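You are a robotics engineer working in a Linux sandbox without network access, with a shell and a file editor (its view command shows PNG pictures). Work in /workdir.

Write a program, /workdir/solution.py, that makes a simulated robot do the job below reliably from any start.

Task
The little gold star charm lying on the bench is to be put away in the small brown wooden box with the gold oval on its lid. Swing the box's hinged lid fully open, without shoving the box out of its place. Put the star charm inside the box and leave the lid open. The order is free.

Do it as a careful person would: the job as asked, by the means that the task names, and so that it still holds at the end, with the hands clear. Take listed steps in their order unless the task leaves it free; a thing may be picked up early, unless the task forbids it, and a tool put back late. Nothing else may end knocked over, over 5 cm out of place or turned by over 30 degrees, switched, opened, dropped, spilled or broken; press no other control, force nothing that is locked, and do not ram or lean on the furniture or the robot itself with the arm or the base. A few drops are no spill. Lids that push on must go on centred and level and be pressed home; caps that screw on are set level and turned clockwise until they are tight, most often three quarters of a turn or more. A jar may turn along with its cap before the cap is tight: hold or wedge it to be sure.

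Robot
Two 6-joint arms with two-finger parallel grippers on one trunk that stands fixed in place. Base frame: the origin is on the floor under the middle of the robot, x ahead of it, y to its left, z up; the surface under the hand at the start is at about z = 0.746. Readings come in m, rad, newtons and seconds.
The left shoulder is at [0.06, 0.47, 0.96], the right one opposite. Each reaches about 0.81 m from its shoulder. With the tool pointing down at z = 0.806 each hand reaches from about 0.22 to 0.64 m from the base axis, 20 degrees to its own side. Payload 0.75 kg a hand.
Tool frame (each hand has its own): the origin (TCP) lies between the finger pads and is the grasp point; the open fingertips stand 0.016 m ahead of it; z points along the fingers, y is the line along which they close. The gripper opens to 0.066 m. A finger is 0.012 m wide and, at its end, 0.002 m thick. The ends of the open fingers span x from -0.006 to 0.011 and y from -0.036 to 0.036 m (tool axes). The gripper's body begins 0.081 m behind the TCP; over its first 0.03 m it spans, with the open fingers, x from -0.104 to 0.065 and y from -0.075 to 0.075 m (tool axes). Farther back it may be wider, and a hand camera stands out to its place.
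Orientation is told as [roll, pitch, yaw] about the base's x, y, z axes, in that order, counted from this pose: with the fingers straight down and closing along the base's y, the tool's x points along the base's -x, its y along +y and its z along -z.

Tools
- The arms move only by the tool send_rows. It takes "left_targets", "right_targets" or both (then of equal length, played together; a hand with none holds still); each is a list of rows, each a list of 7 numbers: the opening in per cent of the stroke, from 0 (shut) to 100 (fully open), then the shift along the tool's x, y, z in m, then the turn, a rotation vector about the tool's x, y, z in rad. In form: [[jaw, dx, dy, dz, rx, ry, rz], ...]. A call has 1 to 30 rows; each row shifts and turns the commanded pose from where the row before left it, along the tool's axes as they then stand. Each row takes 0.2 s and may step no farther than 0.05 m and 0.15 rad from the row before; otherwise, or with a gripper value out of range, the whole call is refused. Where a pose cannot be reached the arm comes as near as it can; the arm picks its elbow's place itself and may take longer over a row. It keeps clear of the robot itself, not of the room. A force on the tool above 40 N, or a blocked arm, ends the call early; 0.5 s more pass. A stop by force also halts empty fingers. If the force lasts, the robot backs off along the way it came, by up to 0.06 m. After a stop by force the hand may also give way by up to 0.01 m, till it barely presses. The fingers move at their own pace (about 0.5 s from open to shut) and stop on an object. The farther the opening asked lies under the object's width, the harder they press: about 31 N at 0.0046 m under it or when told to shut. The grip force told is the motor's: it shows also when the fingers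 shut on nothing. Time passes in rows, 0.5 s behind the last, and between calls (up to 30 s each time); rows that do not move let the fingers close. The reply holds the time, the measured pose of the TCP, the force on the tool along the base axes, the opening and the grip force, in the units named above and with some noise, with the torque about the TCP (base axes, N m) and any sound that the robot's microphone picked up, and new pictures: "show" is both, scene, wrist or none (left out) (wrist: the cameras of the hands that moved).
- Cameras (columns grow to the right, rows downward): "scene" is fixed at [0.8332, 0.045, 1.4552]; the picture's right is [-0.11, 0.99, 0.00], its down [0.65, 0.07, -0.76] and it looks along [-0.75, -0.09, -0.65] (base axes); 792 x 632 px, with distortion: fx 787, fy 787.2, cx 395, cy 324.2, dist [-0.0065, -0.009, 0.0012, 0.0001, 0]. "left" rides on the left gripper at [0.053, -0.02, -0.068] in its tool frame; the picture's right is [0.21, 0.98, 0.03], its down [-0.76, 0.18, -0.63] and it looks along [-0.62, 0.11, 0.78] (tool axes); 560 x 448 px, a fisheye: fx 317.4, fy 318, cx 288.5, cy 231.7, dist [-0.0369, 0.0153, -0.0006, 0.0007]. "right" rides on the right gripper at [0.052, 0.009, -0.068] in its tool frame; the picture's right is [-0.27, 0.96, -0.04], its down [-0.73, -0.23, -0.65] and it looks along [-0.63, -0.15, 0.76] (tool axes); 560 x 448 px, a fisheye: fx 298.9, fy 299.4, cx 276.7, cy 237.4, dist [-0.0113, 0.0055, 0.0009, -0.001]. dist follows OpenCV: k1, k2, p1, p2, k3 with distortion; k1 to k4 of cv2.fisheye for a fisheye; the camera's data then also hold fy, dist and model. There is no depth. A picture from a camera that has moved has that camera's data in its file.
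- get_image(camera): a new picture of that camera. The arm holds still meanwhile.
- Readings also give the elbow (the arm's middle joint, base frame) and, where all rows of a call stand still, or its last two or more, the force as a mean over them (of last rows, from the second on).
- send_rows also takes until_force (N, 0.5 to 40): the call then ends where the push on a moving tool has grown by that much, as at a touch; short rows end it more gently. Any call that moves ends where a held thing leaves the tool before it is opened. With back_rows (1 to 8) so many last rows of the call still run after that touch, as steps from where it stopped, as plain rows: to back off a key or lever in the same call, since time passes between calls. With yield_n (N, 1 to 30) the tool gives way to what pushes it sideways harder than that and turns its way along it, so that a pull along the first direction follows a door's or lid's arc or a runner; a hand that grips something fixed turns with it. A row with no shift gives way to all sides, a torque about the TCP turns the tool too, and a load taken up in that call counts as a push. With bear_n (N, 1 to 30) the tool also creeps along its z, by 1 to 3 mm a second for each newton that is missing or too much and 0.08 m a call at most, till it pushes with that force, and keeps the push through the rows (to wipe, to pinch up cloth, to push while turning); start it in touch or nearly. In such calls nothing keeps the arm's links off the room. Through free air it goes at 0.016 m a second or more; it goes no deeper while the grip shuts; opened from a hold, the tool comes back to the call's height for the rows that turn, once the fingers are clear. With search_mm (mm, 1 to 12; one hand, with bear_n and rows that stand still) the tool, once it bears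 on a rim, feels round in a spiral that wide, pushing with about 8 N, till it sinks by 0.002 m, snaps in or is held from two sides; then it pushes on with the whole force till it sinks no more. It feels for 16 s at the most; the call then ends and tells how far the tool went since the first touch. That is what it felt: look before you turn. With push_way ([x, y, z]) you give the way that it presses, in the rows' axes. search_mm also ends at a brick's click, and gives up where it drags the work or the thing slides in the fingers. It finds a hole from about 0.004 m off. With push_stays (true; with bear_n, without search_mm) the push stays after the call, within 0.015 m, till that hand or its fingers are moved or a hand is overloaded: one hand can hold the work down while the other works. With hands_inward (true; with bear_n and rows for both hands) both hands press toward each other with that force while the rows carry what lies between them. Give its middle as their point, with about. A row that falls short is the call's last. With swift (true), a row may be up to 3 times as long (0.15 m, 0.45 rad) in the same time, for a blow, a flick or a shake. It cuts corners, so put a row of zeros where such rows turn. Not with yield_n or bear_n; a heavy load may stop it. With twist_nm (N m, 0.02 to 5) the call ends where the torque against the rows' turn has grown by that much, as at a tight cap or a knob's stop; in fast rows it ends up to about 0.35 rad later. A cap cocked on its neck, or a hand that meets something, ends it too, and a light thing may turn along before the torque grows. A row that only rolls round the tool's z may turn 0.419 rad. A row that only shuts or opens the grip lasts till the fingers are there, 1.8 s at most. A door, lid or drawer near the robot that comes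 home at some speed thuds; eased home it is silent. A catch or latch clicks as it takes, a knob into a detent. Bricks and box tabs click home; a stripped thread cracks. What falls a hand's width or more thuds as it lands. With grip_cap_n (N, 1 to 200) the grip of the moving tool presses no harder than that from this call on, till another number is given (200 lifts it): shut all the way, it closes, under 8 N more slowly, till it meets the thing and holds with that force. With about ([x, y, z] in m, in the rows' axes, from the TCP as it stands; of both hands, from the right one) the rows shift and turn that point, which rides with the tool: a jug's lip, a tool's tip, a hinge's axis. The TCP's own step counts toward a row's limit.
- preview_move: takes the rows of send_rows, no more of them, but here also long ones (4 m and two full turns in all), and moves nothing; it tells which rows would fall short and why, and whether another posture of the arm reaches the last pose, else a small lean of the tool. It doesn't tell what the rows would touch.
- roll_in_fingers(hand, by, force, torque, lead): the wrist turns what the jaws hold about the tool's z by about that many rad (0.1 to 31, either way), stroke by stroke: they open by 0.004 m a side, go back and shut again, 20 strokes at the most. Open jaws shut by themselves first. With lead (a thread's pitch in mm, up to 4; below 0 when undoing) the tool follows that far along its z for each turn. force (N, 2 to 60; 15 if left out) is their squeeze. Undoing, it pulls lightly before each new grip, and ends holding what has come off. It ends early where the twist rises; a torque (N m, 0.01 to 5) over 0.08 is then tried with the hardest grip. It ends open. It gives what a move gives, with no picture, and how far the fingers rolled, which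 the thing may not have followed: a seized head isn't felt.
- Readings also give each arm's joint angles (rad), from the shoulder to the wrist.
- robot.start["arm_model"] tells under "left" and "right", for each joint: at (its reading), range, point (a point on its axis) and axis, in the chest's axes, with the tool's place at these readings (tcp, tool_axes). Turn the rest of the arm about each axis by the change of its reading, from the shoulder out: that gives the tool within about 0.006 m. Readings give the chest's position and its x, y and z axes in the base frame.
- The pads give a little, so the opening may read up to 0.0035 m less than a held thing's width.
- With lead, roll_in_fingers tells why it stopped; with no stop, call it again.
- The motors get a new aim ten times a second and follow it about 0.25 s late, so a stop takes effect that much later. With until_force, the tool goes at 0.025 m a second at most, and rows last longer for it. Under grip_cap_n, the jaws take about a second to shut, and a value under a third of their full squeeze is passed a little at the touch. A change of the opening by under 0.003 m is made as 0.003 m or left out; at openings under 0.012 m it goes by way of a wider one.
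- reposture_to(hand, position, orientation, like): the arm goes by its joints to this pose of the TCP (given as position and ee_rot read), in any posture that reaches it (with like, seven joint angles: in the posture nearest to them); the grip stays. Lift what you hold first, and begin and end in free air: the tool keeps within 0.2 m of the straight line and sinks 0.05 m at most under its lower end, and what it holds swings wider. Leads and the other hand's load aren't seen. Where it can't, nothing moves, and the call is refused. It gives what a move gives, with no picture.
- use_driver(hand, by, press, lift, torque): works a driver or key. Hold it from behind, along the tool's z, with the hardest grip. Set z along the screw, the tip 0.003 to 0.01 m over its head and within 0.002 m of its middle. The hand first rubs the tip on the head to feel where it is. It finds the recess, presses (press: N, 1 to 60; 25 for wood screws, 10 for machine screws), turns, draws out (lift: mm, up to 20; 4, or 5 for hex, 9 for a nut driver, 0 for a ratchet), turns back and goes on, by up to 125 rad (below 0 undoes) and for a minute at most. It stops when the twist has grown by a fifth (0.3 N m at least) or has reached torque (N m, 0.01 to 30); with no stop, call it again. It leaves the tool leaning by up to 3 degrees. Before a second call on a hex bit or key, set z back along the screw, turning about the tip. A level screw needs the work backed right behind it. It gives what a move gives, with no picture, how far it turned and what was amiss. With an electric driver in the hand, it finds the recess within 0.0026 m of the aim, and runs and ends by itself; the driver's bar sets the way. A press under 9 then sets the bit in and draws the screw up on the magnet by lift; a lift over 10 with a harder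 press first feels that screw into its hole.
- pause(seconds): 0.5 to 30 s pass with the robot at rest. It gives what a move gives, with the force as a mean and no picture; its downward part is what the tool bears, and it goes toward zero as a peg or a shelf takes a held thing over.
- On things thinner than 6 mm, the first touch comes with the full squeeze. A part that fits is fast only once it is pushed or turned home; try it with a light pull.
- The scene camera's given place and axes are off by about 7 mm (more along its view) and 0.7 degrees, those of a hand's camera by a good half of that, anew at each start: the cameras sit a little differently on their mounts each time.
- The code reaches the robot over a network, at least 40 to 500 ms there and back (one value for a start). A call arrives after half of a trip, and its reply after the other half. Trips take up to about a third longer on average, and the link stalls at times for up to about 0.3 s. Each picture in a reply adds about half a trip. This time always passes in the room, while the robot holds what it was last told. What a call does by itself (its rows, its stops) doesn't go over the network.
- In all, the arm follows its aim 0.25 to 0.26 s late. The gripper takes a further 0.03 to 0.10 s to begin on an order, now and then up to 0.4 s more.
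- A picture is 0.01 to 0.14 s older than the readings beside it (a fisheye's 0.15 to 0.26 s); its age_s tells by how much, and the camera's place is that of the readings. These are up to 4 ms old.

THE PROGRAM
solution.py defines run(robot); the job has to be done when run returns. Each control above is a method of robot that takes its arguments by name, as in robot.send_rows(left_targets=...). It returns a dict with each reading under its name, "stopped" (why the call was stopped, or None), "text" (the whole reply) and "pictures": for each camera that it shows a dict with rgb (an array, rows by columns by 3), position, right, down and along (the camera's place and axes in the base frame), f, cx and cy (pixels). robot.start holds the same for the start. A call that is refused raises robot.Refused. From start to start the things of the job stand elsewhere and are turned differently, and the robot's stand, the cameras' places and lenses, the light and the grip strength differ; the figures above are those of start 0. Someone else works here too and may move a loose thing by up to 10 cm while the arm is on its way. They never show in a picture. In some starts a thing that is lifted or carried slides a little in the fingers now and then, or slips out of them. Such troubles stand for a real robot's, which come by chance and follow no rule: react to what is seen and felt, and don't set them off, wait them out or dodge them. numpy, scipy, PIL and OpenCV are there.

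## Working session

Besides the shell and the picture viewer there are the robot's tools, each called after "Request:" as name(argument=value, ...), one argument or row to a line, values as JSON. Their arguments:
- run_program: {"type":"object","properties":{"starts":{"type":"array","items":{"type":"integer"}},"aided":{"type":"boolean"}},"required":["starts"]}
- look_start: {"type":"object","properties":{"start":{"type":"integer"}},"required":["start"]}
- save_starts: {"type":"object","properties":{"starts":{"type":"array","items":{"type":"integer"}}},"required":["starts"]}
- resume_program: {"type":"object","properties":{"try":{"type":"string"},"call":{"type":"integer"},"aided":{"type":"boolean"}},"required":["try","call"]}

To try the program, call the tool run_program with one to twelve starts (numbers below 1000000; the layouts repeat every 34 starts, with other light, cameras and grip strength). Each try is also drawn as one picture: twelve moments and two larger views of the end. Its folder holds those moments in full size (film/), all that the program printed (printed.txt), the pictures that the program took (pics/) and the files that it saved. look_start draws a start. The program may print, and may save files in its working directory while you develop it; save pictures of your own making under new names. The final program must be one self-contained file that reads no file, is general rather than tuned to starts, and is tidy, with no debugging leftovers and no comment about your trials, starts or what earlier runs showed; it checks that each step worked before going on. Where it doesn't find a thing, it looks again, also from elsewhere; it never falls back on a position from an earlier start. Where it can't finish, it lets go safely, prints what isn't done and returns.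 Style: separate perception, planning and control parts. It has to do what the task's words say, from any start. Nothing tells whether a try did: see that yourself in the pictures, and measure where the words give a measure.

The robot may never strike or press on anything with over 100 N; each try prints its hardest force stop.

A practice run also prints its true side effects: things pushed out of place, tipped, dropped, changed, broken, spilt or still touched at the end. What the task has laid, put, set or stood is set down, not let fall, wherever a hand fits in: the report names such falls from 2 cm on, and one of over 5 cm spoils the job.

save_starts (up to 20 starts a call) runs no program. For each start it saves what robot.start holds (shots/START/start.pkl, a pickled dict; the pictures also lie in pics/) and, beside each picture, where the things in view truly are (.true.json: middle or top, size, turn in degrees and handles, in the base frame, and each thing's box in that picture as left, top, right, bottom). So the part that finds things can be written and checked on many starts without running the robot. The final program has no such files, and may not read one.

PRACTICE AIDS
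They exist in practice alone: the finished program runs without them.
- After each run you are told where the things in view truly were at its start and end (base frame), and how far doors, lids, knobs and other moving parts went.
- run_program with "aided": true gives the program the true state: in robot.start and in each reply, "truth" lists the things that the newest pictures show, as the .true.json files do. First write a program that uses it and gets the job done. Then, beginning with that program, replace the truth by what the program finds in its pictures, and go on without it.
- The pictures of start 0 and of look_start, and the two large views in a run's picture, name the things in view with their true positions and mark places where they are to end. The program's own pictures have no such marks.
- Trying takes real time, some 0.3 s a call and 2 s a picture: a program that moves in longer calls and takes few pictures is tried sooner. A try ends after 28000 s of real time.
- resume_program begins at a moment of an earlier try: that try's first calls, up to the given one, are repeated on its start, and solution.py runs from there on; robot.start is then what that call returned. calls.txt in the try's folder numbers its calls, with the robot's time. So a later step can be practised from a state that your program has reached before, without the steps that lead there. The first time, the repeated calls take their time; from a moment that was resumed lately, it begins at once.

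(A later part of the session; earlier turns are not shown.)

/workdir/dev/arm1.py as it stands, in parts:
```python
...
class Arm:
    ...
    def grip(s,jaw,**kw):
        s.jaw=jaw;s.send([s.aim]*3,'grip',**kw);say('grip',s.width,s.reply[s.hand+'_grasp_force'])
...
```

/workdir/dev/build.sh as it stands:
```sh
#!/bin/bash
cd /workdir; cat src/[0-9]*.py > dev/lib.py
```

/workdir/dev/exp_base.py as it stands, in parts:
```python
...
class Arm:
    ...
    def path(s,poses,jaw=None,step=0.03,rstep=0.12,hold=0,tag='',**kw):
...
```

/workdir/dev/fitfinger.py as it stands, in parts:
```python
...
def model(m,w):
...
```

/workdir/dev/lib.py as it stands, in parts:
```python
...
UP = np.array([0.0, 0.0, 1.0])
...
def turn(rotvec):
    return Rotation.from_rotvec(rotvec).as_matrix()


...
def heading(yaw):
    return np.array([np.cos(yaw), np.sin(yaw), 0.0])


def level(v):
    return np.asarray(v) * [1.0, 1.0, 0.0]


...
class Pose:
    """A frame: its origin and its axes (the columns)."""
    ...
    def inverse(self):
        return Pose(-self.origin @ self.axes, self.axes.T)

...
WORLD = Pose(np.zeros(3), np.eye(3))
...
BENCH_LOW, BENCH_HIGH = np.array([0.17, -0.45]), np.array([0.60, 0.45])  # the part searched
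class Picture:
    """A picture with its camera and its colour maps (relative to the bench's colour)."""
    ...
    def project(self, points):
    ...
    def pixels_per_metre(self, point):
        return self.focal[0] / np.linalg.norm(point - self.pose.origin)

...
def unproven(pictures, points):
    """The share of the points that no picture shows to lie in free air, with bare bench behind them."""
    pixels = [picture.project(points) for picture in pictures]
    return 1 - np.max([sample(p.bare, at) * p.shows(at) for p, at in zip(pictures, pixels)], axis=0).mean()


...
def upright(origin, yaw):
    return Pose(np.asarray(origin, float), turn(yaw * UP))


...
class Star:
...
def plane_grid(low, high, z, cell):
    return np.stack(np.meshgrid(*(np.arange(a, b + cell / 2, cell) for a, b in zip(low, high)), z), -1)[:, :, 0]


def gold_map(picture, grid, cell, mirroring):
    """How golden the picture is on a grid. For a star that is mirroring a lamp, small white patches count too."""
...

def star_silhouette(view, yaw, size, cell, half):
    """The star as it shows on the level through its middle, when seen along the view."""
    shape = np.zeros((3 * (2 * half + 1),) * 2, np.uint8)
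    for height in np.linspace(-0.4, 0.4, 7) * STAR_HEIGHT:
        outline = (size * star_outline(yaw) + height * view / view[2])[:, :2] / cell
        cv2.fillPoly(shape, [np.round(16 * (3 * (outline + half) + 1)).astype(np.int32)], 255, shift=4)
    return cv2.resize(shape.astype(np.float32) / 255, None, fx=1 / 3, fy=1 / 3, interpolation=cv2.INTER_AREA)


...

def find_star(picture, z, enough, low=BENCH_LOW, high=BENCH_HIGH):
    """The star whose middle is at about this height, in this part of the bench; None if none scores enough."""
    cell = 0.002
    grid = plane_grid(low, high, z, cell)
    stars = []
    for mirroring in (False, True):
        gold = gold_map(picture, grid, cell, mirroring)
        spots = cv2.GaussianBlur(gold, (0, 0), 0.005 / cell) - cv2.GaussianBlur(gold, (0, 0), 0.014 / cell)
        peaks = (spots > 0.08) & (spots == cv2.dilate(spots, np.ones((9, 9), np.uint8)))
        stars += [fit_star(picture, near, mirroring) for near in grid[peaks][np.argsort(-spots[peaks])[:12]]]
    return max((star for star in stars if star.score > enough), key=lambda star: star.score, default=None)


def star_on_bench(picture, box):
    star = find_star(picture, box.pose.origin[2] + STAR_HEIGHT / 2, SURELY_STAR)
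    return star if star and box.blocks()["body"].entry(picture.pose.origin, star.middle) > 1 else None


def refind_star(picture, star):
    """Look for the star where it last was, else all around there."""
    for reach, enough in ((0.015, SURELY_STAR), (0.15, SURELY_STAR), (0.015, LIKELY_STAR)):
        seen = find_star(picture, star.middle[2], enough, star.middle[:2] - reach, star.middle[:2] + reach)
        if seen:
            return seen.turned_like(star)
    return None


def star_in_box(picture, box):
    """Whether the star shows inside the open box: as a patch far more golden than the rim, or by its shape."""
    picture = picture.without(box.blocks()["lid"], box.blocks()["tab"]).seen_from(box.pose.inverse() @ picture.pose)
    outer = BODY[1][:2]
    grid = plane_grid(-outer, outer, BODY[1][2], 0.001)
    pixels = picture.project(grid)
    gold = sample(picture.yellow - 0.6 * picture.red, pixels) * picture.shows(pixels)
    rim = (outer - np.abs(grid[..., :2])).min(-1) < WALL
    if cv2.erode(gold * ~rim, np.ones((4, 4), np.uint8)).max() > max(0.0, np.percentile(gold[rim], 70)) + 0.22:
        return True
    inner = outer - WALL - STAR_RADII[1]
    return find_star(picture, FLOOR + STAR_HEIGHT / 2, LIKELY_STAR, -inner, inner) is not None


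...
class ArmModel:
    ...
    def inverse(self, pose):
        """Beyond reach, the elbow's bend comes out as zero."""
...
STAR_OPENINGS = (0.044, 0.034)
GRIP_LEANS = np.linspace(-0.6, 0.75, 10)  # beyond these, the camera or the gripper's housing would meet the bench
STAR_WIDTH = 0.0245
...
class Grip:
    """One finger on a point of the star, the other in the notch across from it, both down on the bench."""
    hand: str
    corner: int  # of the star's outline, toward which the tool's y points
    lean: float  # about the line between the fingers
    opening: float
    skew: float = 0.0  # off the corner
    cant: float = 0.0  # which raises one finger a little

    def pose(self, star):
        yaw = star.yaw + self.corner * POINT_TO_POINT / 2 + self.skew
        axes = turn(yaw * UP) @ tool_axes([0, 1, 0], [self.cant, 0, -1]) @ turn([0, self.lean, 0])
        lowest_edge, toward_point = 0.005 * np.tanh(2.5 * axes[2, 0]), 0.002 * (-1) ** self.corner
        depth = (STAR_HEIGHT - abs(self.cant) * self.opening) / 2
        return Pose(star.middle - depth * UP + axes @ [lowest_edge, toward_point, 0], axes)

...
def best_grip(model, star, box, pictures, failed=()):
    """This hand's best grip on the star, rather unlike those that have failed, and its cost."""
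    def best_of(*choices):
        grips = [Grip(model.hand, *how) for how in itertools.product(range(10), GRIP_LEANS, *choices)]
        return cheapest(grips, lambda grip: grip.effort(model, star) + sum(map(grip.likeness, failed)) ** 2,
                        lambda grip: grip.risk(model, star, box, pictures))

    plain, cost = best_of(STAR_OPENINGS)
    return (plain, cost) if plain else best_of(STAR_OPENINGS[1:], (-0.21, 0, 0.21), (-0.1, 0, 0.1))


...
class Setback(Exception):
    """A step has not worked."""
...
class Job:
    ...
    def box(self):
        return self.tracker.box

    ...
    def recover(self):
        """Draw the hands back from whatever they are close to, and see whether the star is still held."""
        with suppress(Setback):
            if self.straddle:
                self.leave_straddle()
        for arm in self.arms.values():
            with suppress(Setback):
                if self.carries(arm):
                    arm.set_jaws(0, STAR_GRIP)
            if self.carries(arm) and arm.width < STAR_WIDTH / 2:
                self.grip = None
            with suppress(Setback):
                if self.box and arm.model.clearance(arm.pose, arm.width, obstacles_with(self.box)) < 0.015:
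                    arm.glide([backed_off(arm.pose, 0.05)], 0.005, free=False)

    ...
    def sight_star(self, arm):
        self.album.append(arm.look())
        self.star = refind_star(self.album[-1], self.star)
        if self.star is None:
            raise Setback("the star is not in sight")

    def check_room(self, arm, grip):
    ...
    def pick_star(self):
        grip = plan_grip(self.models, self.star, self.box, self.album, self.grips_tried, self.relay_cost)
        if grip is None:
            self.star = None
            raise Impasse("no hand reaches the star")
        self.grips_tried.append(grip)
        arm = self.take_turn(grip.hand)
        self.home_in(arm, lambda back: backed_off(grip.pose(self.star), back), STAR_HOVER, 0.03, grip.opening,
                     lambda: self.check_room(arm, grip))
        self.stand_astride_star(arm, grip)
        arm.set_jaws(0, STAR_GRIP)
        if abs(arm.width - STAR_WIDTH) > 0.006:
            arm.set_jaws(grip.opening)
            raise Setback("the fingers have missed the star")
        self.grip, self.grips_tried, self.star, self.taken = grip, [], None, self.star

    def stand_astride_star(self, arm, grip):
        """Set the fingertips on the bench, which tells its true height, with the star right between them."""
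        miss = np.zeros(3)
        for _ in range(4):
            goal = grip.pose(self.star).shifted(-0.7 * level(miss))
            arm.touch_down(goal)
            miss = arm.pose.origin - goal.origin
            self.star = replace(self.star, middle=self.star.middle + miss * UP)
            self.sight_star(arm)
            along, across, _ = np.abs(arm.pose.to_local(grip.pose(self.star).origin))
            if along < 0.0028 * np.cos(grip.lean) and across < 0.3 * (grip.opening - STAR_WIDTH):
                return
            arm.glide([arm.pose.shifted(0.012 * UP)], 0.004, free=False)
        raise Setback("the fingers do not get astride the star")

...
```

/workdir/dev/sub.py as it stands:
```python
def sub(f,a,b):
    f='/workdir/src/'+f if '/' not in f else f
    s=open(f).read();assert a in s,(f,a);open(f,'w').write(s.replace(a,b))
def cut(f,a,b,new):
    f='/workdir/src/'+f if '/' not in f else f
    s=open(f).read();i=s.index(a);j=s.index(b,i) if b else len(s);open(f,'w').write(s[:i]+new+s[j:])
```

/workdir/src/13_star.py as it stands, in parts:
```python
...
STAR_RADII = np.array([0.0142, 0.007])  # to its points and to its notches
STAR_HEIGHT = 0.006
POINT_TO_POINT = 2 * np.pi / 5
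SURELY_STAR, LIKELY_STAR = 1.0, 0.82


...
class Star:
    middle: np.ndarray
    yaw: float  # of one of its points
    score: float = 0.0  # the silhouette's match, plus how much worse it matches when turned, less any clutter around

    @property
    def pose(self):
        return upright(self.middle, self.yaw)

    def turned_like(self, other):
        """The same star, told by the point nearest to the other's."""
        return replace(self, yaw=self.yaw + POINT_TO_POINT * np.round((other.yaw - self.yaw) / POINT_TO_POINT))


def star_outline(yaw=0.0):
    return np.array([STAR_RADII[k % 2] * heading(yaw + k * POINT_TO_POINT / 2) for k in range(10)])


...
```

View /workdir/view/a.png

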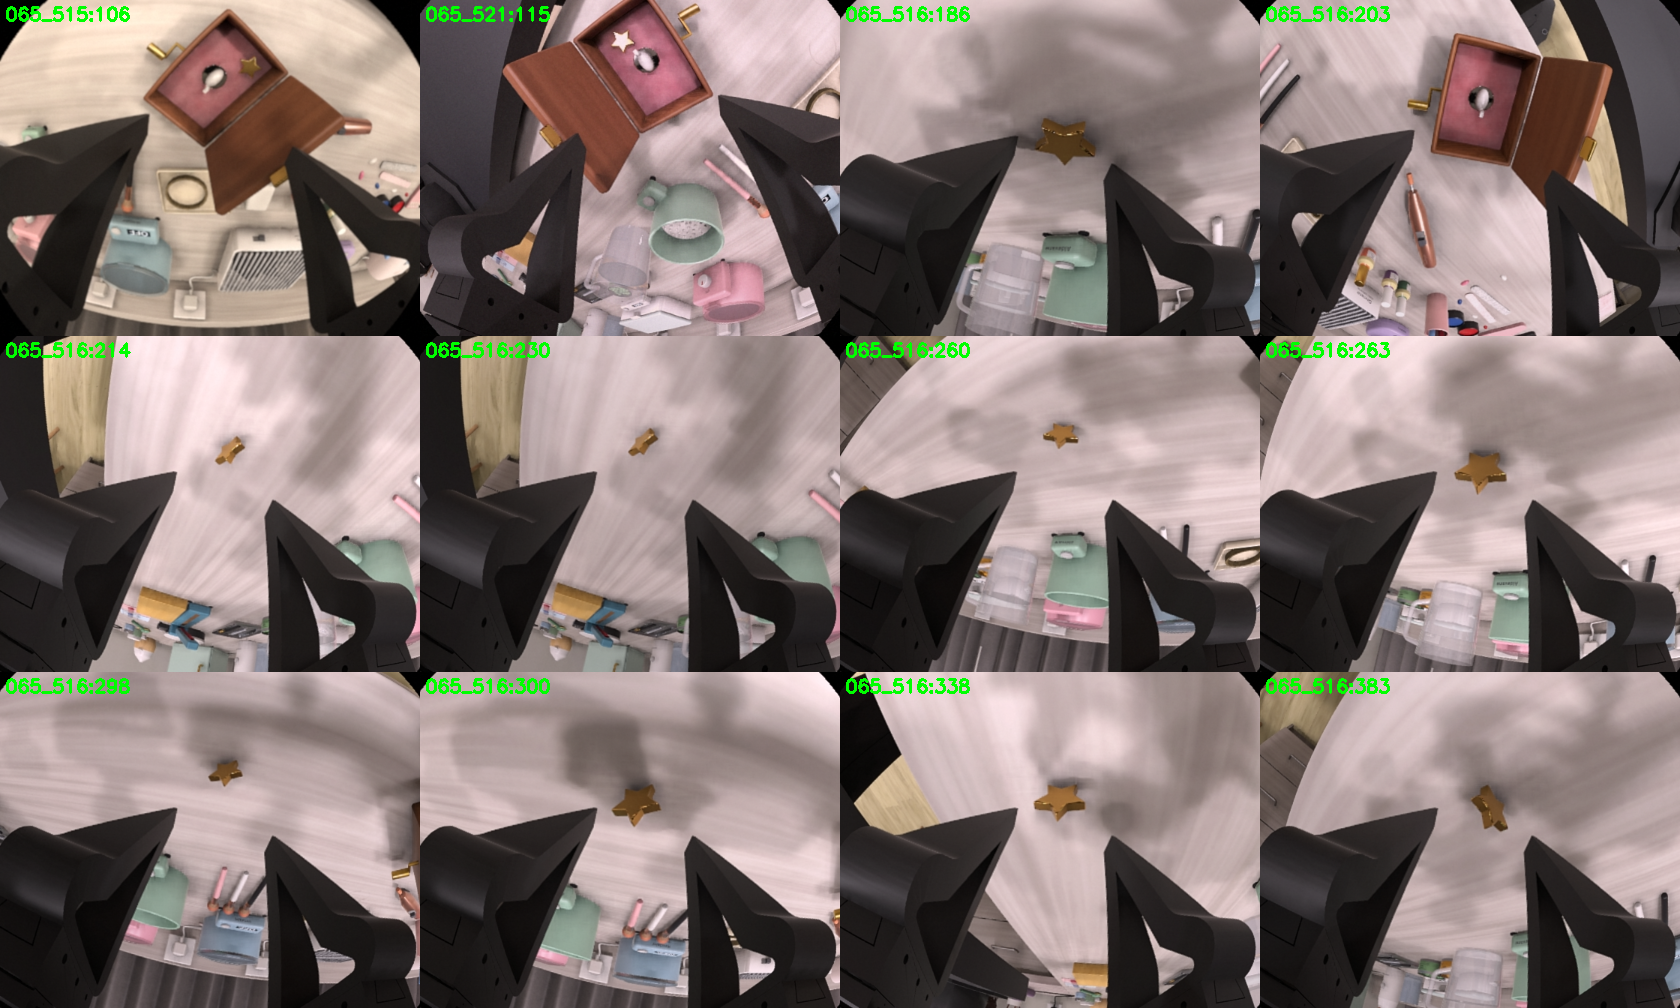

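```bash
cd /workdir && cat dev/sub.py | head -20; nproc; cat > dev/ed.py <<'EOF'
from sub import *
f='13_star.py'
sub(f,'''SURELY_STAR, LIKELY_STAR = 1.0, 0.82
''','''STANDING_RISE = STAR_RADII[0] * np.cos(POINT_TO_POINT / 2) - STAR_HEIGHT / 2  # of its middle, when on two points
SURELY_STAR, LIKELY_STAR = 1.0, 0.82
''')
cut(f,'''    middle: np.ndarray
    yaw: float  # of one''','''def star_outline(''','''    middle: np.ndarray  # of a standing star: that of its foot
    yaw: float  # of one of its points; of a standing star: that of a face
    standing: bool = False
    match: float = 0.0  # of its silhouette with the picture
    score: float = 0.0  # the match, plus how distinctive it is, less any clutter around

    @property
    def pose(self):
        on_edge = Pose(STANDING_RISE * UP, turn([0, -np.pi / 2, 0]))
        return upright(self.middle, self.yaw) @ (on_edge if self.standing else WORLD)

    @property
    def symmetry(self):
        """The least turn after which it looks the same."""
        return np.pi if self.standing else POINT_TO_POINT

    def turned_like(self, other):
        """The same star, told by the yaw nearest to the other's."""
        return replace(self, yaw=self.yaw + self.symmetry * np.round((other.yaw - self.yaw) / self.symmetry))


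''')
EOF
cd dev; python ed.py; cd ..; sed -n 1,45p src/13_star.py; grep -n "star_outline(\|Star(" src/*.py
```

```text
def sub(f,a,b):
    f='/workdir/src/'+f if '/' not in f else f
    s=open(f).read();assert a in s,(f,a);open(f,'w').write(s.replace(a,b))
def cut(f,a,b,new):
    f='/workdir/src/'+f if '/' not in f else f
    s=open(f).read();i=s.index(a);j=s.index(b,i) if b else len(s);open(f,'w').write(s[:i]+new+s[j:])
2
# ---- the star

STAR_RADII = np.array([0.0142, 0.007])  # to its points and to its notches
STAR_HEIGHT = 0.006
POINT_TO_POINT = 2 * np.pi / 5
STANDING_RISE = STAR_RADII[0] * np.cos(POINT_TO_POINT / 2) - STAR_HEIGHT / 2  # of its middle, when on two points
SURELY_STAR, LIKELY_STAR = 1.0, 0.82


@dataclass(frozen=True)
class Star:
    middle: np.ndarray  # of a standing star: that of its foot
    yaw: float  # of one of its points; of a standing star: that of a face
    standing: bool = False
    match: float = 0.0  # of its silhouette with the picture
    score: float = 0.0  # the match, plus how distinctive it is, less any clutter around

    @property
    def pose(self):
        on_edge = Pose(STANDING_RISE * UP, turn([0, -np.pi / 2, 0]))
        return upright(self.middle, self.yaw) @ (on_edge if self.standing else WORLD)

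    @property
    def symmetry(self):
        """The least turn after which it looks the same."""
        return np.pi if self.standing else POINT_TO_POINT

    def turned_like(self, other):
        """The same star, told by the yaw nearest to the other's."""
        return replace(self, yaw=self.yaw + self.symmetry * np.round((other.yaw - self.yaw) / self.symmetry))


def star_outline(yaw=0.0):
    return np.array([STAR_RADII[k % 2] * heading(yaw + k * POINT_TO_POINT / 2) for k in range(10)])


def plane_grid(low, high, z, cell):
    return np.stack(np.meshgrid(*(np.arange(a, b + cell / 2, cell) for a, b in zip(low, high)), z), -1)[:, :, 0]


def gold_map(picture, grid, cell, mirroring):
    """How golden the picture is on a grid. For a star that is mirroring a lamp, small white patches count too."""
    pixels = picture.project(grid)
    gold = sample(picture.yellow - 0.3 * np.abs(picture.red), pixels) / 0.3
    if mirroring:
src/13_star.py:33:def star_outline(yaw=0.0):
src/13_star.py:56:        outline = (size * star_outline(yaw) + height * view / view[2])[:, :2] / cell
src/13_star.py:77:        return Star(grid[row + half, column + half], yaw, score)
src/22_starplan.py:71:        return self.pose(Star(np.zeros(3), 0.0)).inverse()
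src/22_starplan.py:134:        return min((Star(spot, yaw) for yaw in np.arange(12) * np.pi / 6),
src/22_starplan.py:144:        around = star.middle + np.vstack([star_outline(), 3 * star_outline()])
src/22_starplan.py:170:    star = (held or WORLD).to_world(np.vstack([star_outline() + side * STAR_HEIGHT / 2 * UP for side in (-1, 1)]))
```

```bash
cd /workdir && cat > dev/ed.py <<'EOF'
from sub import *
f='13_star.py'
sub(f,'''def star_outline(yaw=0.0):
    return np.array([STAR_RADII[k % 2] * heading(yaw + k * POINT_TO_POINT / 2) for k in range(10)])
''','''def star_outline():
    return np.array([STAR_RADII[k % 2] * heading(k * POINT_TO_POINT / 2) for k in range(10)])


def star_faces():
    return np.array([star_outline() + side * STAR_HEIGHT / 2 * UP for side in (-1, 1)])
''')
cut(f,'def star_silhouette(','def find_star(','''def star_silhouette(view, axes, size, cell, half):
    """The star as it shows on the level through its middle, when seen along the view."""
    faces = (star_faces() * [size, size, 0.8]) @ axes.T
    faces = (faces - faces[..., 2:] * view / view[2])[..., :2] / cell
    front, back = np.round(16 * (3 * (faces + half) + 1)).astype(np.int32)
    shape = np.zeros((3 * (2 * half + 1),) * 2, np.uint8)
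    for polygon in (front, back, *np.stack([front, back, np.roll(back, 1, 0), np.roll(front, 1, 0)], 1)):
        cv2.fillPoly(shape, [polygon], 255, shift=4)
    return cv2.resize(shape.astype(np.float32) / 255, None, fx=1 / 3, fy=1 / 3, interpolation=cv2.INTER_AREA)


def fit_star(picture, near, mirroring, standing):
    """Match the silhouette of a lying or a standing star around what shows at this point."""
    cell, half, slack = 0.0007, 24, 10
    view, rise = near - picture.pose.origin, standing * STANDING_RISE
    near = near + rise * view / view[2]
    grid = plane_grid(near[:2] - cell * (half + slack), near[:2] + cell * (half + slack), near[2], cell)
    gold = gold_map(picture, grid, cell, mirroring)
    blur = 1.0 / (cell * picture.pixels_per_metre(near))
    window = cv2.getStructuringElement(cv2.MORPH_ELLIPSE, (2 * half + 1,) * 2).astype(np.float32)
    window /= window.sum()
    mean, mean_square = (cv2.matchTemplate(gold ** power, window, cv2.TM_CCORR) for power in (1, 2))
    contrast = np.sqrt(np.maximum(mean_square - mean ** 2, 0.08 ** 2))  # an even patch matches nothing

    def fit(yaw, size):
        axes = Star(near, yaw, standing).pose.axes
        shape = cv2.GaussianBlur(star_silhouette(view, axes, size, cell, half), (0, 0), blur)
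        shape -= (window * shape).sum()
        shape *= window / np.sqrt((window * shape ** 2).sum() + 1e-6)
        _, match, _, (column, row) = cv2.minMaxLoc(cv2.matchTemplate(gold, shape, cv2.TM_CCORR) / contrast)
        return Star(grid[row + half, column + half] - rise * UP, yaw, standing, match)

    yaws = np.arange(20 if standing else 8) * POINT_TO_POINT / 8
    rough = sorted((fit(yaw, 1.0) for yaw in yaws), key=lambda star: star.match)
    fits = [fit(rough[-1].yaw + step, size) for step in np.linspace(-0.08, 0.08, 5) for size in (0.9, 1.0, 1.1)]
    best = max(fits, key=lambda star: star.match)
    distinction = 0.1 if standing else rough[-1].match - rough[0].match
    around = near + level(best.middle - near) + [radius * heading(yaw) for radius in (0.026, 0.034)
                                                 for yaw in np.arange(24) * np.pi / 12]
    return replace(best, score=best.match + distinction - 0.12 * unproven([picture], around))


''')
sub(f,'def find_star(picture, z, enough, low=BENCH_LOW, high=BENCH_HIGH):','def find_star(picture, z, enough, low=BENCH_LOW, high=BENCH_HIGH, standing=False):')
sub(f,'''        stars += [fit_star(picture, near, mirroring) for near in grid[peaks][np.argsort(-spots[peaks])[:12]]]
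''','''        strongest = grid[peaks][np.argsort(-spots[peaks])[:12]]
        stars += [fit_star(picture, near, mirroring, standing) for near in strongest]
''')
EOF
cd dev; python ed.py; bash build.sh; cat > st.py <<'EOF'
import sys,glob,json,pickle,cv2,numpy as np
sys.path.insert(0,'/workdir/dev')
from lib import *
def load(f):
    d=json.load(open(f[:-4]+'.json')); d['rgb']=cv2.imread(f)[...,::-1]; return Picture(d)
def fmt(s): return 'None' if s is None else '(%.3f %.3f) yaw %4.0f m %.2f s %.2f'%(*s.middle[:2],np.degrees(s.yaw),s.match,s.score)
if __name__=='__main__':
  for f in sorted(glob.glob('/workdir/runs/065_start516/pics/*.png')):
    if int(f.split('/')[-1][:3])<204: continue
    p=load(f); c=np.array([.31,-.06])
    a,b=(find_star(p,.75,0.4,c-.05,c+.05,st) for st in (False,True))
    if a or b: print(f.split('/')[-1][:-4].ljust(10),'%4d'%p.pixels_per_metre(np.r_[c,.75]),'flat',fmt(a),'| stand',fmt(b))
EOF
cat ../runs/065_start516/pics/214_left.json | tr -d ' \n' | cut -c1-400; echo; time python st.py
```

```text
{"position":[0.3108,0.0253,0.8972],"right":[0.9451,0.2987,-0.1327],"down":[0.2951,-0.6056,0.739],"along":[0.1404,-0.7376,-0.6605],"f":315.4,"cx":276.6,"cy":237.4,"fy":316.0,"dist":[-0.0258,0.0103,0.0005,0.0005],"model":"fisheye","age_s":0.245}

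204_scene   758 flat (0.326 -0.065) yaw    9 m 0.94 s 1.13 | stand (0.331 -0.069) yaw  157 m 0.98 s 1.08
214_left   1853 flat (0.337 -0.067) yaw   18 m 0.69 s 0.81 | stand (0.335 -0.061) yaw  153 m 0.97 s 1.07
215_scene   758 flat (0.326 -0.065) yaw    9 m 0.94 s 1.13 | stand (0.331 -0.069) yaw  157 m 0.98 s 1.08
216_left   1853 flat (0.337 -0.067) yaw   18 m 0.69 s 0.82 | stand (0.335 -0.061) yaw  153 m 0.98 s 1.08
223_left   1860 flat (0.339 -0.065) yaw   38 m 0.90 s 1.13 | stand (0.334 -0.061) yaw  151 m 0.98 s 1.08
230_left   1836 flat (0.337 -0.066) yaw   20 m 0.67 s 0.80 | stand (0.335 -0.061) yaw  153 m 0.97 s 1.07
231_scene   758 flat (0.326 -0.065) yaw    9 m 0.94 s 1.13 | stand (0.331 -0.069) yaw  157 m 0.98 s 1.08
232_left   1836 flat (0.337 -0.066) yaw   20 m 0.67 s 0.80 | stand (0.336 -0.061) yaw  153 m 0.98 s 1.08
241_left   1919 flat (0.341 -0.062) yaw   54 m 0.84 s 1.06 | stand (0.335 -0.062) yaw  153 m 0.97 s 1.07
247_left   1855 flat (0.338 -0.065) yaw   27 m 0.75 s 0.90 | stand (0.335 -0.061) yaw  151 m 0.98 s 1.08
254_left   1984 flat (0.343 -0.064) yaw   47 m 0.95 s 1.28 | stand (0.336 -0.062) yaw  151 m 0.97 s 1.07
260_left   1947 flat (0.341 -0.065) yaw   38 m 0.95 s 1.24 | stand (0.335 -0.061) yaw  148 m 0.97 s 1.07
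263_left   3126 flat (0.340 -0.067) yaw   36 m 0.91 s 1.24 | stand (0.333 -0.061) yaw  148 m 0.93 s 1.02
271_left   4420 flat (0.339 -0.069) yaw   36 m 0.86 s 1.17 | stand (0.331 -0.062) yaw  157 m 0.85 s 0.91
281_left   4209 flat (0.339 -0.069) yaw   34 m 0.82 s 1.09 | stand (0.330 -0.061) yaw  157 m 0.85 s 0.91
291_left   1997 flat (0.343 -0.053) yaw    9 m 0.81 s 1.02 | stand (0.336 -0.053) yaw   25 m 0.98 s 1.08
298_left   1935 flat (0.343 -0.052) yaw   11 m 0.85 s 1.10 | stand (0.335 -0.052) yaw   25 m 0.98 s 1.08
300_left   3020 flat (0.342 -0.053) yaw    9 m 0.78 s 1.01 | stand (0.333 -0.054) yaw   25 m 0.94 s 1.02
308_left   4338 flat (0.342 -0.053) yaw    7 m 0.75 s 0.95 | stand (0.330 -0.055) yaw   31 m 0.87 s 0.91
318_left   1996 flat (0.331 -0.055) yaw   11 m 0.47 s 0.56 | stand (0.328 -0.053) yaw   86 m 0.98 s 1.08
319_scene   758 flat (0.317 -0.055) yaw   45 m 0.65 s 0.71 | stand (0.321 -0.059) yaw   88 m 0.98 s 1.05
320_left   1996 flat (0.331 -0.055) yaw   11 m 0.47 s 0.56 | stand (0.328 -0.053) yaw   86 m 0.98 s 1.08
323_scene   758 flat (0.316 -0.055) yaw   40 m 0.64 s 0.72 | stand (0.320 -0.059) yaw   88 m 0.93 s 1.02
329_left    842 flat (0.315 -0.045) yaw   56 m 0.94 s 1.13 | stand (0.315 -0.038) yaw   88 m 0.98 s 1.08
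335_left   1787 flat (0.326 -0.057) yaw   47 m 0.88 s 1.09 | stand (0.327 -0.052) yaw   85 m 0.98 s 1.08
338_left   2536 flat (0.325 -0.059) yaw   43 m 0.87 s 1.14 | stand (0.327 -0.053) yaw   85 m 0.95 s 1.04
345_left   1772 flat (0.321 -0.057) yaw   13 m 0.54 s 0.60 | stand (0.322 -0.055) yaw   85 m 0.98 s 1.08
346_scene   758 flat (0.317 -0.055) yaw   45 m 0.67 s 0.75 | stand (0.321 -0.059) yaw   88 m 0.99 s 1.08
347_left   1773 flat (0.296 -0.106) yaw   23 m 0.59 s 0.64 | stand (0.323 -0.055) yaw   85 m 0.99 s 1.08
351_scene   758 flat (0.316 -0.055) yaw   40 m 0.64 s 0.72 | stand (0.320 -0.059) yaw   88 m 0.92 s 1.01
357_left    845 flat (0.315 -0.045) yaw   58 m 0.95 s 1.14 | stand (0.315 -0.038) yaw   88 m 0.98 s 1.08
363_left   1752 flat (0.321 -0.055) yaw   13 m 0.55 s 0.62 | stand (0.323 -0.054) yaw   85 m 0.97 s 1.07
364_scene   758 flat (0.317 -0.055) yaw   45 m 0.68 s 0.75 | stand (0.321 -0.059) yaw   90 m 0.99 s 1.07
365_left   1752 flat (0.321 -0.055) yaw   16 m 0.55 s 0.62 | stand (0.323 -0.054) yaw   85 m 0.97 s 1.07
369_scene   758 flat (0.316 -0.055) yaw   40 m 0.65 s 0.73 | stand (0.320 -0.059) yaw   88 m 0.93 s 1.02
375_left    845 flat (0.315 -0.045) yaw   56 m 0.94 s 1.13 | stand (0.314 -0.038) yaw   85 m 0.98 s 1.08
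381_left   1809 flat (0.329 -0.056) yaw   68 m 0.75 s 0.89 | stand (0.326 -0.052) yaw   88 m 0.98 s 1.08
383_left   2731 flat (0.331 -0.058) yaw    0 m 0.64 s 0.75 | stand (0.324 -0.053) yaw   86 m 0.95 s 1.03
real	0m6.600s
user	0m6.544s
sys	0m0.144s
```

```bash
cd /workdir/dev && cat > st2.py <<'EOF'
from st import *
from multiprocessing import Pool
import re
BZ={500:.746,501:.748,502:.759,503:.749,504:.747,505:.761,506:.758,507:.743,508:.762,509:.747,510:.749,511:.757,512:.754,513:.757,514:.751,515:.748,517:.75,518:.755,519:.758,520:.757,521:.751,522:.746}
def work(a):
    f,z=a; p=load(f); cell=.002; grid=plane_grid(BENCH_LOW,BENCH_HIGH,z,cell); out=[]
    for mir in (False,True):
        gold=gold_map(p,grid,cell,mir)
        spots=cv2.GaussianBlur(gold,(0,0),.005/cell)-cv2.GaussianBlur(gold,(0,0),.014/cell)
        peaks=(spots>.08)&(spots==cv2.dilate(spots,np.ones((9,9),np.uint8)))
        for near in grid[peaks][np.argsort(-spots[peaks])[:12]]:
            b=fit_star(p,near,mir,True)
            if b.match>.8:
                a=fit_star(p,near,mir,False)
                out.append((f,mir,p.pixels_per_metre(near),*p.project(near),a.match,a.score,b.match,b.score))
    return out
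if __name__=='__main__':
    cv2.setNumThreads(1)
    jobs=[(f,z) for s,z in BZ.items() for f in sorted(glob.glob('/workdir/runs/06[45]_start%d/pics/*.png'%s))]
    print(len(jobs))
    with Pool(2) as P: R=sum(P.map(work,jobs,8),[])
    pickle.dump(R,open('/workdir/dev/st2.pkl','wb'))
EOF
time OMP_NUM_THREADS=1 python st2.py; python - <<'EOF'
import pickle,numpy as np
R=pickle.load(open('/workdir/dev/st2.pkl','rb'))
A=np.array([r[1:] for r in R],float)
flat=A[:,5]>1.0
d=A[:,6]-A[:,4]
for lo,hi in ((0,1000),(1000,1500),(1500,2500),(2500,3700),(3700,9000)):
    m=flat&(A[:,1]>lo)&(A[:,1]<hi); print('flat stars',lo,hi,m.sum(),np.round(np.percentile(d[m],[50,90,99,100]),3))
    m=~flat&(A[:,1]>lo)&(A[:,1]<hi); print('   others',m.sum(),np.round(np.sort(A[m,7])[::-1][:14],2))
EOF
```

```text
688
flat stars 0 1000 291 [-0.081 -0.022  0.021  0.058]
   others 1656 [1.02 1.02 1.02 1.01 1.01 1.   1.   1.   0.99 0.99 0.99 0.99 0.99 0.99]
flat stars 1000 1500 32 [-0.079 -0.01  -0.009 -0.009]
   others 546 [1.02 1.02 1.   0.98 0.97 0.97 0.96 0.96 0.96 0.96 0.96 0.96 0.96 0.96]
flat stars 1500 2500 20 [-0.139 -0.091 -0.021 -0.021]
   others 69 [0.96 0.96 0.95 0.94 0.93 0.93 0.93 0.91 0.91 0.9  0.9  0.89 0.89 0.89]
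flat stars 2500 3700 20 [-0.121 -0.032 -0.011 -0.011]
   others 1 [0.88]
real	3m29.957s
user	6m50.014s
sys	0m0.497s
Traceback (most recent call last):
  File "<stdin>", line 7, in <module>
IndexError: index -1 is out of bounds for axis 0 with size 0
```

```bash
cd /workdir && cat > dev/ed.py <<'EOF'
from sub import *
f='13_star.py'
sub(f,'''    faces = (star_faces() * [size, size, 0.8]) @ axes.T
    faces = (faces - faces[..., 2:] * view / view[2])[..., :2] / cell
''','''    rays = view + (star_faces() * [size, size, 0.8]) @ axes.T
    faces = (rays * view[2] / rays[..., 2:] - view)[..., :2] / cell
''')
sub(f,'''    view, rise = near - picture.pose.origin, standing * STANDING_RISE
    near = near + rise * view / view[2]
''','''    rise, eye = standing * STANDING_RISE, picture.pose.origin
    view = (near - eye) * (1 - rise / (eye[2] - near[2]))
    near = eye + view
''')
sub(f,'''    distinction = 0.1 if standing else rough[-1].match - rough[0].match
    around = near + level(best.middle - near) + [radius * heading(yaw) for radius in (0.026, 0.034)
                                                 for yaw in np.arange(24) * np.pi / 12]
    return replace(best, score=best.match + distinction - 0.12 * unproven([picture], around))
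''','''    distinction = 0.06 if standing else rough[-1].match - rough[0].match  # on edge, it looks like much else
    ring = [radius * heading(yaw) for radius in (0.026, 0.034) for yaw in np.arange(24) * np.pi / 12]
    return replace(best, score=best.match + distinction - 0.12 * unproven([picture], best.pose.origin + ring))
''')
sub(f,'''    star = find_star(picture, box.pose.origin[2] + STAR_HEIGHT / 2, SURELY_STAR)
''','''    z = box.pose.origin[2] + STAR_HEIGHT / 2
    star = find_star(picture, z, SURELY_STAR) or find_star(picture, z, SURELY_STAR, standing=True)
''')
cut(f,'def refind_star(','def star_in_box(','''def refind_star(picture, star):
    """Look for the star, lying or standing, where it last was, else all around there."""
    def search(reach, enough, standing=False):
        return find_star(picture, star.middle[2], enough, star.middle[:2] - reach, star.middle[:2] + reach, standing)

    among_fingers = picture.pixels_per_metre(star.middle) > 2400
    lying = search(0.015, SURELY_STAR) or search(0.15, SURELY_STAR) or search(0.015, LIKELY_STAR)
    on_edge = search(0.04, LIKELY_STAR if star.standing and among_fingers else SURELY_STAR, True)
    sightings = [seen.turned_like(star) for seen in (lying, on_edge) if seen]
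    return max(sightings, key=lambda seen: seen.match + 0.015 * (seen.standing == star.standing), default=None)


''')
f='22_starplan.py'
sub(f,'''    """One finger on a point of the star, the other in the notch across from it, both down on the bench."""
    hand: str
''','''    """One finger on a point of the star, the other in the notch across from it, both down on the bench.

    A standing star is taken by its faces instead.
    """
    hand: str
    standing: bool
''')
sub(f,'''    def pose(self, star):
        yaw = star.yaw''','''    @property
    def width(self):
        return STAR_HEIGHT if self.standing else STAR_WIDTH

    def pose(self, star):
        yaw = star.yaw''')
sub(f,'''        lowest_edge, toward_point = 0.005 * np.tanh(2.5 * axes[2, 0]), 0.002 * (-1) ** self.corner
''','''        lowest_edge = 0.005 * np.tanh(2.5 * axes[2, 0])
        toward_point = 0.0 if self.standing else 0.002 * (-1) ** self.corner
''')
sub(f,'''        return self.pose(Star(np.zeros(3), 0.0)).inverse()
''','''        star = Star(np.zeros(3), 0.0, self.standing)
        return self.pose(star).inverse() @ star.pose
''')
sub(f,'''        grips = [Grip(model.hand, *how) for how in itertools.product(range(10), GRIP_LEANS, *choices)]
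''','''        grips = [Grip(model.hand, star.standing, *how) for how in itertools.product(corners, GRIP_LEANS, *choices)]
''')
sub(f,'''    def best_of(*choices):''','''    def best_of(corners, *choices):''')
sub(f,'''    plain, cost = best_of(STAR_OPENINGS)
    return (plain, cost) if plain else best_of(STAR_OPENINGS[1:], (-0.21, 0, 0.21), (-0.1, 0, 0.1))
''','''    if star.standing:
        return best_of((0, 5), STAR_OPENINGS, np.linspace(-0.5, 0.5, 5))
    plain, cost = best_of(range(10), STAR_OPENINGS)
    return (plain, cost) if plain else best_of(range(10), STAR_OPENINGS[1:], (-0.21, 0, 0.21), (-0.1, 0, 0.1))
''')
sub(f,'Star(spot, yaw) for yaw','Star(spot, yaw, grip.standing) for yaw')
sub(f,'''np.vstack([star_outline() + side * STAR_HEIGHT / 2 * UP for side in (-1, 1)]))''','''np.vstack(star_faces()))''')
f='40_job.py'
sub(f,'arm.width < STAR_WIDTH / 2','arm.width < self.grip.width / 2')
sub(f,'abs(arm.width - STAR_WIDTH) > 0.006','abs(arm.width - grip.width) > min(0.006, grip.width / 2)')
sub(f,'0.3 * (grip.opening - STAR_WIDTH)','0.3 * (grip.opening - grip.width)')
sub(f,'''        self.star = refind_star(self.album[-1], self.star)
        if self.star is None:
            raise Setback("the star is not in sight")
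''','''        expected, self.star = self.star, refind_star(self.album[-1], self.star)
        if self.star is None:
            raise Setback("the star is not in sight")
        if self.star.standing != expected.standing:
            raise Setback("the star rests on another side than it seemed to")
''')
EOF
cd dev; python ed.py; bash build.sh; awk 'length>120' lib.py; python st.py | cut -c1-15,42-56,80- | sed -n '1~2p' ; cat mk.sh; ls hack_* ; cat /workdir/dev/sum.sh | head -20
```

```text
204_scene   758  7 m 0.94 s 1.9) yaw  160 m 0.98 s 1.03
215_scene   758  7 m 0.94 s 1.9) yaw  160 m 0.98 s 1.04
223_left   1860 38 m 0.89 s 1.1) yaw  153 m 0.98 s 1.04
231_scene   758 11 m 0.94 s 1.9) yaw  160 m 0.98 s 1.04
241_left   1919 54 m 0.84 s 1.2) yaw  153 m 0.98 s 1.04
254_left   1984 50 m 0.95 s 1.2) yaw  151 m 0.98 s 1.04
263_left   3126 36 m 0.91 s 1.1) yaw  148 m 0.94 s 0.99
281_left   4209 31 m 0.82 s 1.9) yaw  157 m 0.84 s 0.86
298_left   1935  9 m 0.85 s 1.2) yaw   25 m 0.98 s 1.04
308_left   4338  7 m 0.77 s 0.5) yaw   31 m 0.89 s 0.91
319_scene   758 45 m 0.65 s 0.9) yaw   88 m 0.98 s 1.01
323_scene   758 43 m 0.64 s 0.9) yaw   88 m 0.93 s 0.98
335_left   1787 47 m 0.87 s 1.2) yaw   85 m 0.98 s 1.04
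345_left   1772 13 m 0.55 s 0.5) yaw   85 m 0.98 s 1.04
347_left   1773 22 m 0.59 s 0.5) yaw   85 m 0.98 s 1.04
357_left    845 59 m 0.95 s 1.8) yaw   88 m 0.98 s 1.04
364_scene   758 45 m 0.69 s 0.9) yaw   90 m 0.99 s 1.03
369_scene   758 43 m 0.65 s 0.9) yaw   88 m 0.93 s 0.98
381_left   1809 68 m 0.74 s 0.2) yaw   86 m 0.98 s 1.04
cd /workdir; bash dev/build.sh; cat dev/lib.py $1 dev/wrap.py > solution.py; python -m py_compile solution.py
hack_awk.py
hack_first.py
for d in "$@"; do echo "== $d $(grep -c . $d/out.txt) lines; $(grep -c plan_unlatch $d/out.txt) unlatch; $(grep -c plan_stroke $d/out.txt) strokes; $(grep -c plan_grip $d/out.txt) grips; $(grep -c plan_relay $d/out.txt) relays; maxtilt $(grep -o ' t[0-9]* star' $d/out.txt | sort -V | tail -1)"; grep -e '!!' -e Error $d/out.txt | cut -c1-140; grep -o 'lid [0-9.]* box .* star .*' $d/out.txt | tail -1 | sed 's/.* lid/lid/'; done
```

```bash
cd /workdir/dev && cp ../old/clean_064.py oldlib.py && cat > st3.py <<'EOF'
from st import *
import oldlib
from st2 import BZ
from multiprocessing import Pool
def work(a):
    f,z=a; p=load(f)
    o=oldlib.find_star(p,z,1.0); n=find_star(p,z,1.0); s=find_star(p,z,0.9,standing=True)
    r=refind_star(p,n) if n and p.fisheye else None
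    return f,o and (o.middle,o.score),n and (n.middle,n.score,p.pixels_per_metre(n.middle)),s and (s.middle,s.score,p.project(s.middle)),r and r.standing
if __name__=='__main__':
    cv2.setNumThreads(1)
    jobs=[(f,z) for s,z in BZ.items() for f in sorted(glob.glob('/workdir/runs/06[45]_start%d/pics/*.png'%s))]
    jobs+=[(f,.753) for f in sorted(glob.glob('/workdir/shots/*/pics/*.png'))]
    print(len(jobs))
    with Pool(2) as P: R=P.map(work,jobs,8)
    pickle.dump(R,open('/workdir/dev/st3.pkl','wb'))
    d=[r[2][1]-r[1][1] for r in R if r[1] and r[2]]
    print('both',len(d),np.round(np.percentile(d,[0,5,50,95,100]),3),'old only',sum(bool(r[1] and not r[2]) for r in R),'new only',sum(bool(r[2] and not r[1]) for r in R))
    print('false standing, no flat:',[(r[0][9:],round(r[3][1],3),np.round(r[3][2])) for r in sorted((r for r in R if r[3] and not r[2]),key=lambda r:-r[3][1])[:8]])
    print('flat refound as standing:',[(r[0][9:],round(r[2][2])) for r in R if r[4]])
EOF
time OMP_NUM_THREADS=1 timeout 570 python st3.py
```

```text
910
real	9m30.007s
user	0m0.411s
sys	0m0.062s
```

```bash
cd /workdir && cat dev/wrap.py | cut -c1-220; cat dev/hack_first.py | head -20; sed -n 160,172p runs/065_start516/calls.txt
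```

```text
# ------------------------------------------------ development wrapper
import pickle,traceback,sys,time
LOG=[];OUT=open('out.txt','w');ARMS={}
np.set_printoptions(suppress=True,linewidth=220,precision=1)
def say(*a): print(*a,file=OUT,flush=True)
def things(r): return {x['name']:x for x in (r.get('truth') or [])}
def tstr(r):
    T=things(r);ex=''
    if 'music box lid' in T: ex+=f" lid {T['music box lid']['now']}"
    if 'music box' in T: ex+=f" box {T['music box']['centre']} {T['music box']['yaw']} t{T['music box']['tilt']}"
    if 'star charm' in T: ex+=f" star {T['star charm']['centre']} t{T['star charm']['tilt']}"
    return ex
def caller():
    n=[];f=sys._getframe(2)
    while f and f.f_code.co_name not in('run','main','real_run'):
        if f.f_code.co_name not in ('_play','_send','follow','dsend','dfollow'): n.append(f.f_code.co_name)
        f=f.f_back
    return '<'.join(n[:3])
class Spy:
    def __init__(s,r): s.r=r;s.start=r.start;s.Refused=r.Refused
    def __getattr__(s,n):
        def f(**kw):
            r=getattr(s.r,n)(**kw);LOG.append(dict(call=n,kw=kw,r=r,tag=caller()))
            odd=[k for k in r if ' ' in k and 'joints allow' not in k and not k.startswith('stop') and not k.startswith(('left_','right_','chest'))]
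            if r.get('stopped') or odd or 'heard' in r: say('   !!',len(LOG),str(r.get('stopped'))[:60],[(k,r[k]) for k in odd],r.get('heard'))
            return r
        return f
_s,_f,_l=Arm._send,Arm.follow,Arm.look
def dsend(s,aims,**kw):
    ok=_s(s,aims,**kw);e=LOG[-1];e.update(h=s.hand,aim=s.aim,q=s.joints,pose=(s.pose.origin,s.pose.axes));r=e['r']
    g=s.__dict__.pop('goal',None)
    say(len(LOG),s.hand[0],e['tag'],'at',s.pose.origin*1e3,'' if g is None else f'miss {(s.model.forward(s.joints).origin-s.model.forward(g).origin)*1e3}','w',round(s.width*1e3,1),'F',np.array(r[s.hand+'_force']).round(0
    return ok
def dfollow(s,route,free=True): s.goal=route[-1];return _f(s,route,free)
def dlook(s,*a,**k):
    p=_l(s,*a,**k);LOG[-1].update(h=s.hand,cam=(p.pose.origin,p.pose.axes),mount=(s.camera.origin,s.camera.axes),width=s.width,hidden=p.hidden.astype(bool),pose=(s.pose.origin,s.pose.axes));return p
Arm._send,Arm.follow,Arm.look=dsend,dfollow,dlook
_u=BoxTracker.update
def dupd(s,hand,joints,b):
    box=s.box;_u(s,hand,joints,b)
    say('   sight',len(LOG),hand,round(b.score,2),(b.pose.origin-box.pose.origin)*1e3,np.degrees(rotvec_of(b.pose.axes@box.pose.axes.T)),'lid',np.degrees(b.angle).round(1),'box',s.box.pose.origin*1e3,np.degrees(s.box.yaw
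    LOG[-1]['box']=(b.pose.origin,b.pose.axes,b.angle)
BoxTracker.update=dupd
def spy_on(owner,name,show):
    f=owner[name] if isinstance(owner,dict) else getattr(owner,name)
    def g(*a,**k):
        t=time.process_time();v=f(*a,**k);t=time.process_time()-t
        say('   k',name,len(LOG),show(v,*a),f'cpu{t:.0f}' if t>1.5 else '');return v
    owner.__setitem__(name,g) if isinstance(owner,dict) else setattr(owner,name,g)
spy_on(Job,'tab_height',lambda v,j,a:f"{v*1e3:.1f} w {a.width*1e3:.1f} tq {a.torque@j.box.front:.1f} Fz {a.load[2]:.0f} {tstr(LOG[-1]['r'])}")
spy_on(globals(),'plan_stroke',lambda v,*a:v)
spy_on(globals(),'plan_unlatch',lambda v,*a:v and v[0])
spy_on(globals(),'plan_grip',lambda v,*a:v)
spy_on(globals(),'plan_relay',lambda v,*a:v)
spy_on(globals(),'lid_would_bar',lambda v,*a:v)
spy_on(globals(),'star_in_box',lambda v,*a:v)
spy_on(globals(),'slit_depth',lambda v,p,b:f"{v:.2f} facing {unit(p.pose.origin-b.tab)@b.front:.2f} a {np.degrees(b.angle):.1f} {tstr(LOG[-1]['r'])}")
spy_on(globals(),'refind_star',lambda v,p,s:v and f"{v.middle*1e3} d {(v.middle-s.middle)[:2]*1e3} {np.degrees(v.yaw-s.yaw):.0f} {v.score:.2f}")
spy_on(Job,'locate_star',lambda v,j:j.star and f"{j.star.middle*1e3} {j.star.score:.2f}")
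spy_on(Job,'pick_star',lambda v,j:f"w {j.arms[j.grip.hand].width*1e3:.1f}")
_fb=fit_box
def fit_box(p,g,s):
    b=_fb(p,g,s)
    if sys._getframe(1).f_code.co_name=='carry_lid': say('   k held',len(LOG),f'{b.score:.2f} guess {np.degrees(g.angle):.1f} seen {np.degrees(b.angle):.1f}',tstr(LOG[-1]['r']))
    return b
_si=Setback.__init__
def dsi(s,*a): _si(s,*a);say('   !! Setback',len(LOG),*a)
Setback.__init__=dsi
real_run=run
def run(robot):
    t=time.process_time()
    try: real_run(Spy(robot))
    except Exception: say(traceback.format_exc());print('EXC')
    finally:
        say('cpu',round(time.process_time()-t,1));pickle.dump(dict(start=robot.start,log=LOG),open('log.pkl','wb'))
_lwb=lid_would_bar;_N=[0]
def lid_would_bar(*a):
    _N[0]+=1
    return _lwb(*a) or _N[0]==1
160 262.4 s send_rows
161 263.8 s send_rows
162 265.0 s send_rows
163 266.4 s send_rows
164 267.7 s send_rows
165 269.3 s send_rows
166 271.1 s send_rows
167 271.2 s preview_move
168 272.4 s send_rows
169 272.4 s get_image
170 274.9 s send_rows
171 287.0 s send_rows
172 288.0 s send_rows
```

```bash
cd /workdir/dev && (OMP_NUM_THREADS=1 nohup python st3.py > st3.out 2>&1 &) ; cd /workdir; bash dev/mk.sh; cat >> solution.py <<'EOF'
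_run=run
class Resumed:
    def __init__(s,r):
        s.r=r;s.Refused=r.Refused;s.start=dict(r.start);print([k for k in s.start if k in('arm_model','pictures','chest position')],list(s.start.get('pictures',{})))
        s.start['pictures']={c:r.get_image(camera=c)['pictures'][c] for c in('scene','left','right')}
    def __getattr__(s,n): return getattr(s.r,n)
def run(robot): _run(Resumed(robot))
EOF
```

```text
(no output)
```

Request:
resume_program(
  try="065_start516",
  call=173,
  aided=true,
)

```text
start 516: the program ran to its end; ended at 391 s after 52 calls; force stops 0; side effects: none; picture: runs/066_start516/film.png
truly, at the start (base frame, m): music box lid middle [0.317, 0.182, 0.815], turned to -0.0 degrees (shut 0.0, open 100.0); star charm middle [0.424, -0.153, 0.75], turned -70.0 degrees; music box middle [0.317, 0.182, 0.778], turned 45.0 degrees; nail drill switch middle [0.487, 0.311, 0.777], slid to 0.0 (shut 0.0, open 0.008); music box crank middle [0.372, 0.15, 0.777], turned to 0.5 degrees (shut 0.0, open 360.0); brush washer key middle [0.508, -0.138, 0.775], slid to -0.0 (shut 0.0, open 0.002); nail drill bit middle [0.447, 0.228, 0.759], turned to 0.0 degrees (shut 0.0, open 360.0); nail drill middle [0.485, 0.307, 0.76], turned -116.0 degrees; nail polish cap middle [0.603, 0.304, 0.802], turned -91.0 degrees; gel brush middle [0.58, 0.464, 0.827], turned -89.0 degrees; nail polish cap middle [0.606, 0.367, 0.802], turned -87.0 degrees; brush washer mat middle [0.576, -0.137, 0.781], turned to -0.0 degrees (shut 0.0, open 360.0); brush washer middle [0.562, -0.137, 0.786], turned -89.0 degrees; nail polish cap middle [0.606, 0.403, 0.802], turned -114.0 degrees; gel brush middle [0.58, 0.491, 0.827], turned -89.0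 degrees; felt cleaning pad middle [0.582, 0.243, 0.761]
truly, at the end (base frame, m): music box lid middle [0.28, 0.219, 0.853], turned to 99.3 degrees (shut 0.0, open 100.0); star charm middle [0.294, 0.17, 0.787], turned -143.0 degrees; music box middle [0.319, 0.183, 0.778], turned 47.0 degrees; bag sealer arm middle [0.429, -0.531, 0.814], turned to -0.0 degrees (shut 0.0, open 18.0); gel brush middle [0.58, 0.464, 0.827], turned -89.0 degrees; packing board middle [0.351, -0.529, 0.759], turned -89.0 degrees; gel brush middle [0.58, 0.491, 0.827], turned -89.0 degrees; loose nail tip middle [0.435, 0.493, 0.75], turned 2.0 degrees; bag sealer middle [0.429, -0.549, 0.773], turned -90.0 degrees; nail drill switch middle [0.487, 0.311, 0.777], slid to 0.0 (shut 0.0, open 0.008); loose nail tip middle [0.503, 0.462, 0.75], turned -80.0 degrees; nail drill middle [0.485, 0.307, 0.76], turned -116.0 degrees; gel brush pot middle [0.58, 0.478, 0.79], turned -89.0 degrees; nail polish cap middle [0.606, 0.403, 0.802], turned -114.0 degrees; emery board middle [0.491, 0.557, 0.749], turned -86.0 degrees; nail polish cap middle [0.606, 0.367, 0.802], turned -87.0 degrees
truly, parts that move: music box lid turns from 0 (shut) to 100 (open) degrees: -0 at the start, -0 to 99.3 on the way, 99.3 at the end; nail drill switch slides from 0 (shut) to 8 (open) mm: 0 at the start, 0 to 0 on the way, 0 at the end; music box crank turns from 0 (shut) to 360 (open) degrees: 0.5 at the start, 0.5 to 3.8 on the way, 3.8 at the end; brush washer key slides from 0 (shut) to 2 (open) mm: -0 at the start, -0 to -0 on the way, -0 at the end; nail drill bit turns from 0 (shut) to 360 (open) degrees: 0 at the start, 0 to 0 on the way, 0 at the end; brush washer mat turns from 0 (shut)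 to 360 (open) degrees: -0 at the start, -0 to -0 on the way, -0 at the end; bag sealer arm turns from 0 (shut) to 18 (open) degrees: -0 at the start, -0 to -0 on the way, -0 at the end; wax warmer dial turns from 0 (shut) to 120 (open) degrees: 0 at the start, 0 to 0 on the way, 0 at the end
['chest position', 'pictures', 'arm_model'] []
Setback: the star rests on another side than it seemed to.
The lid is open and the star lies in the box.
```

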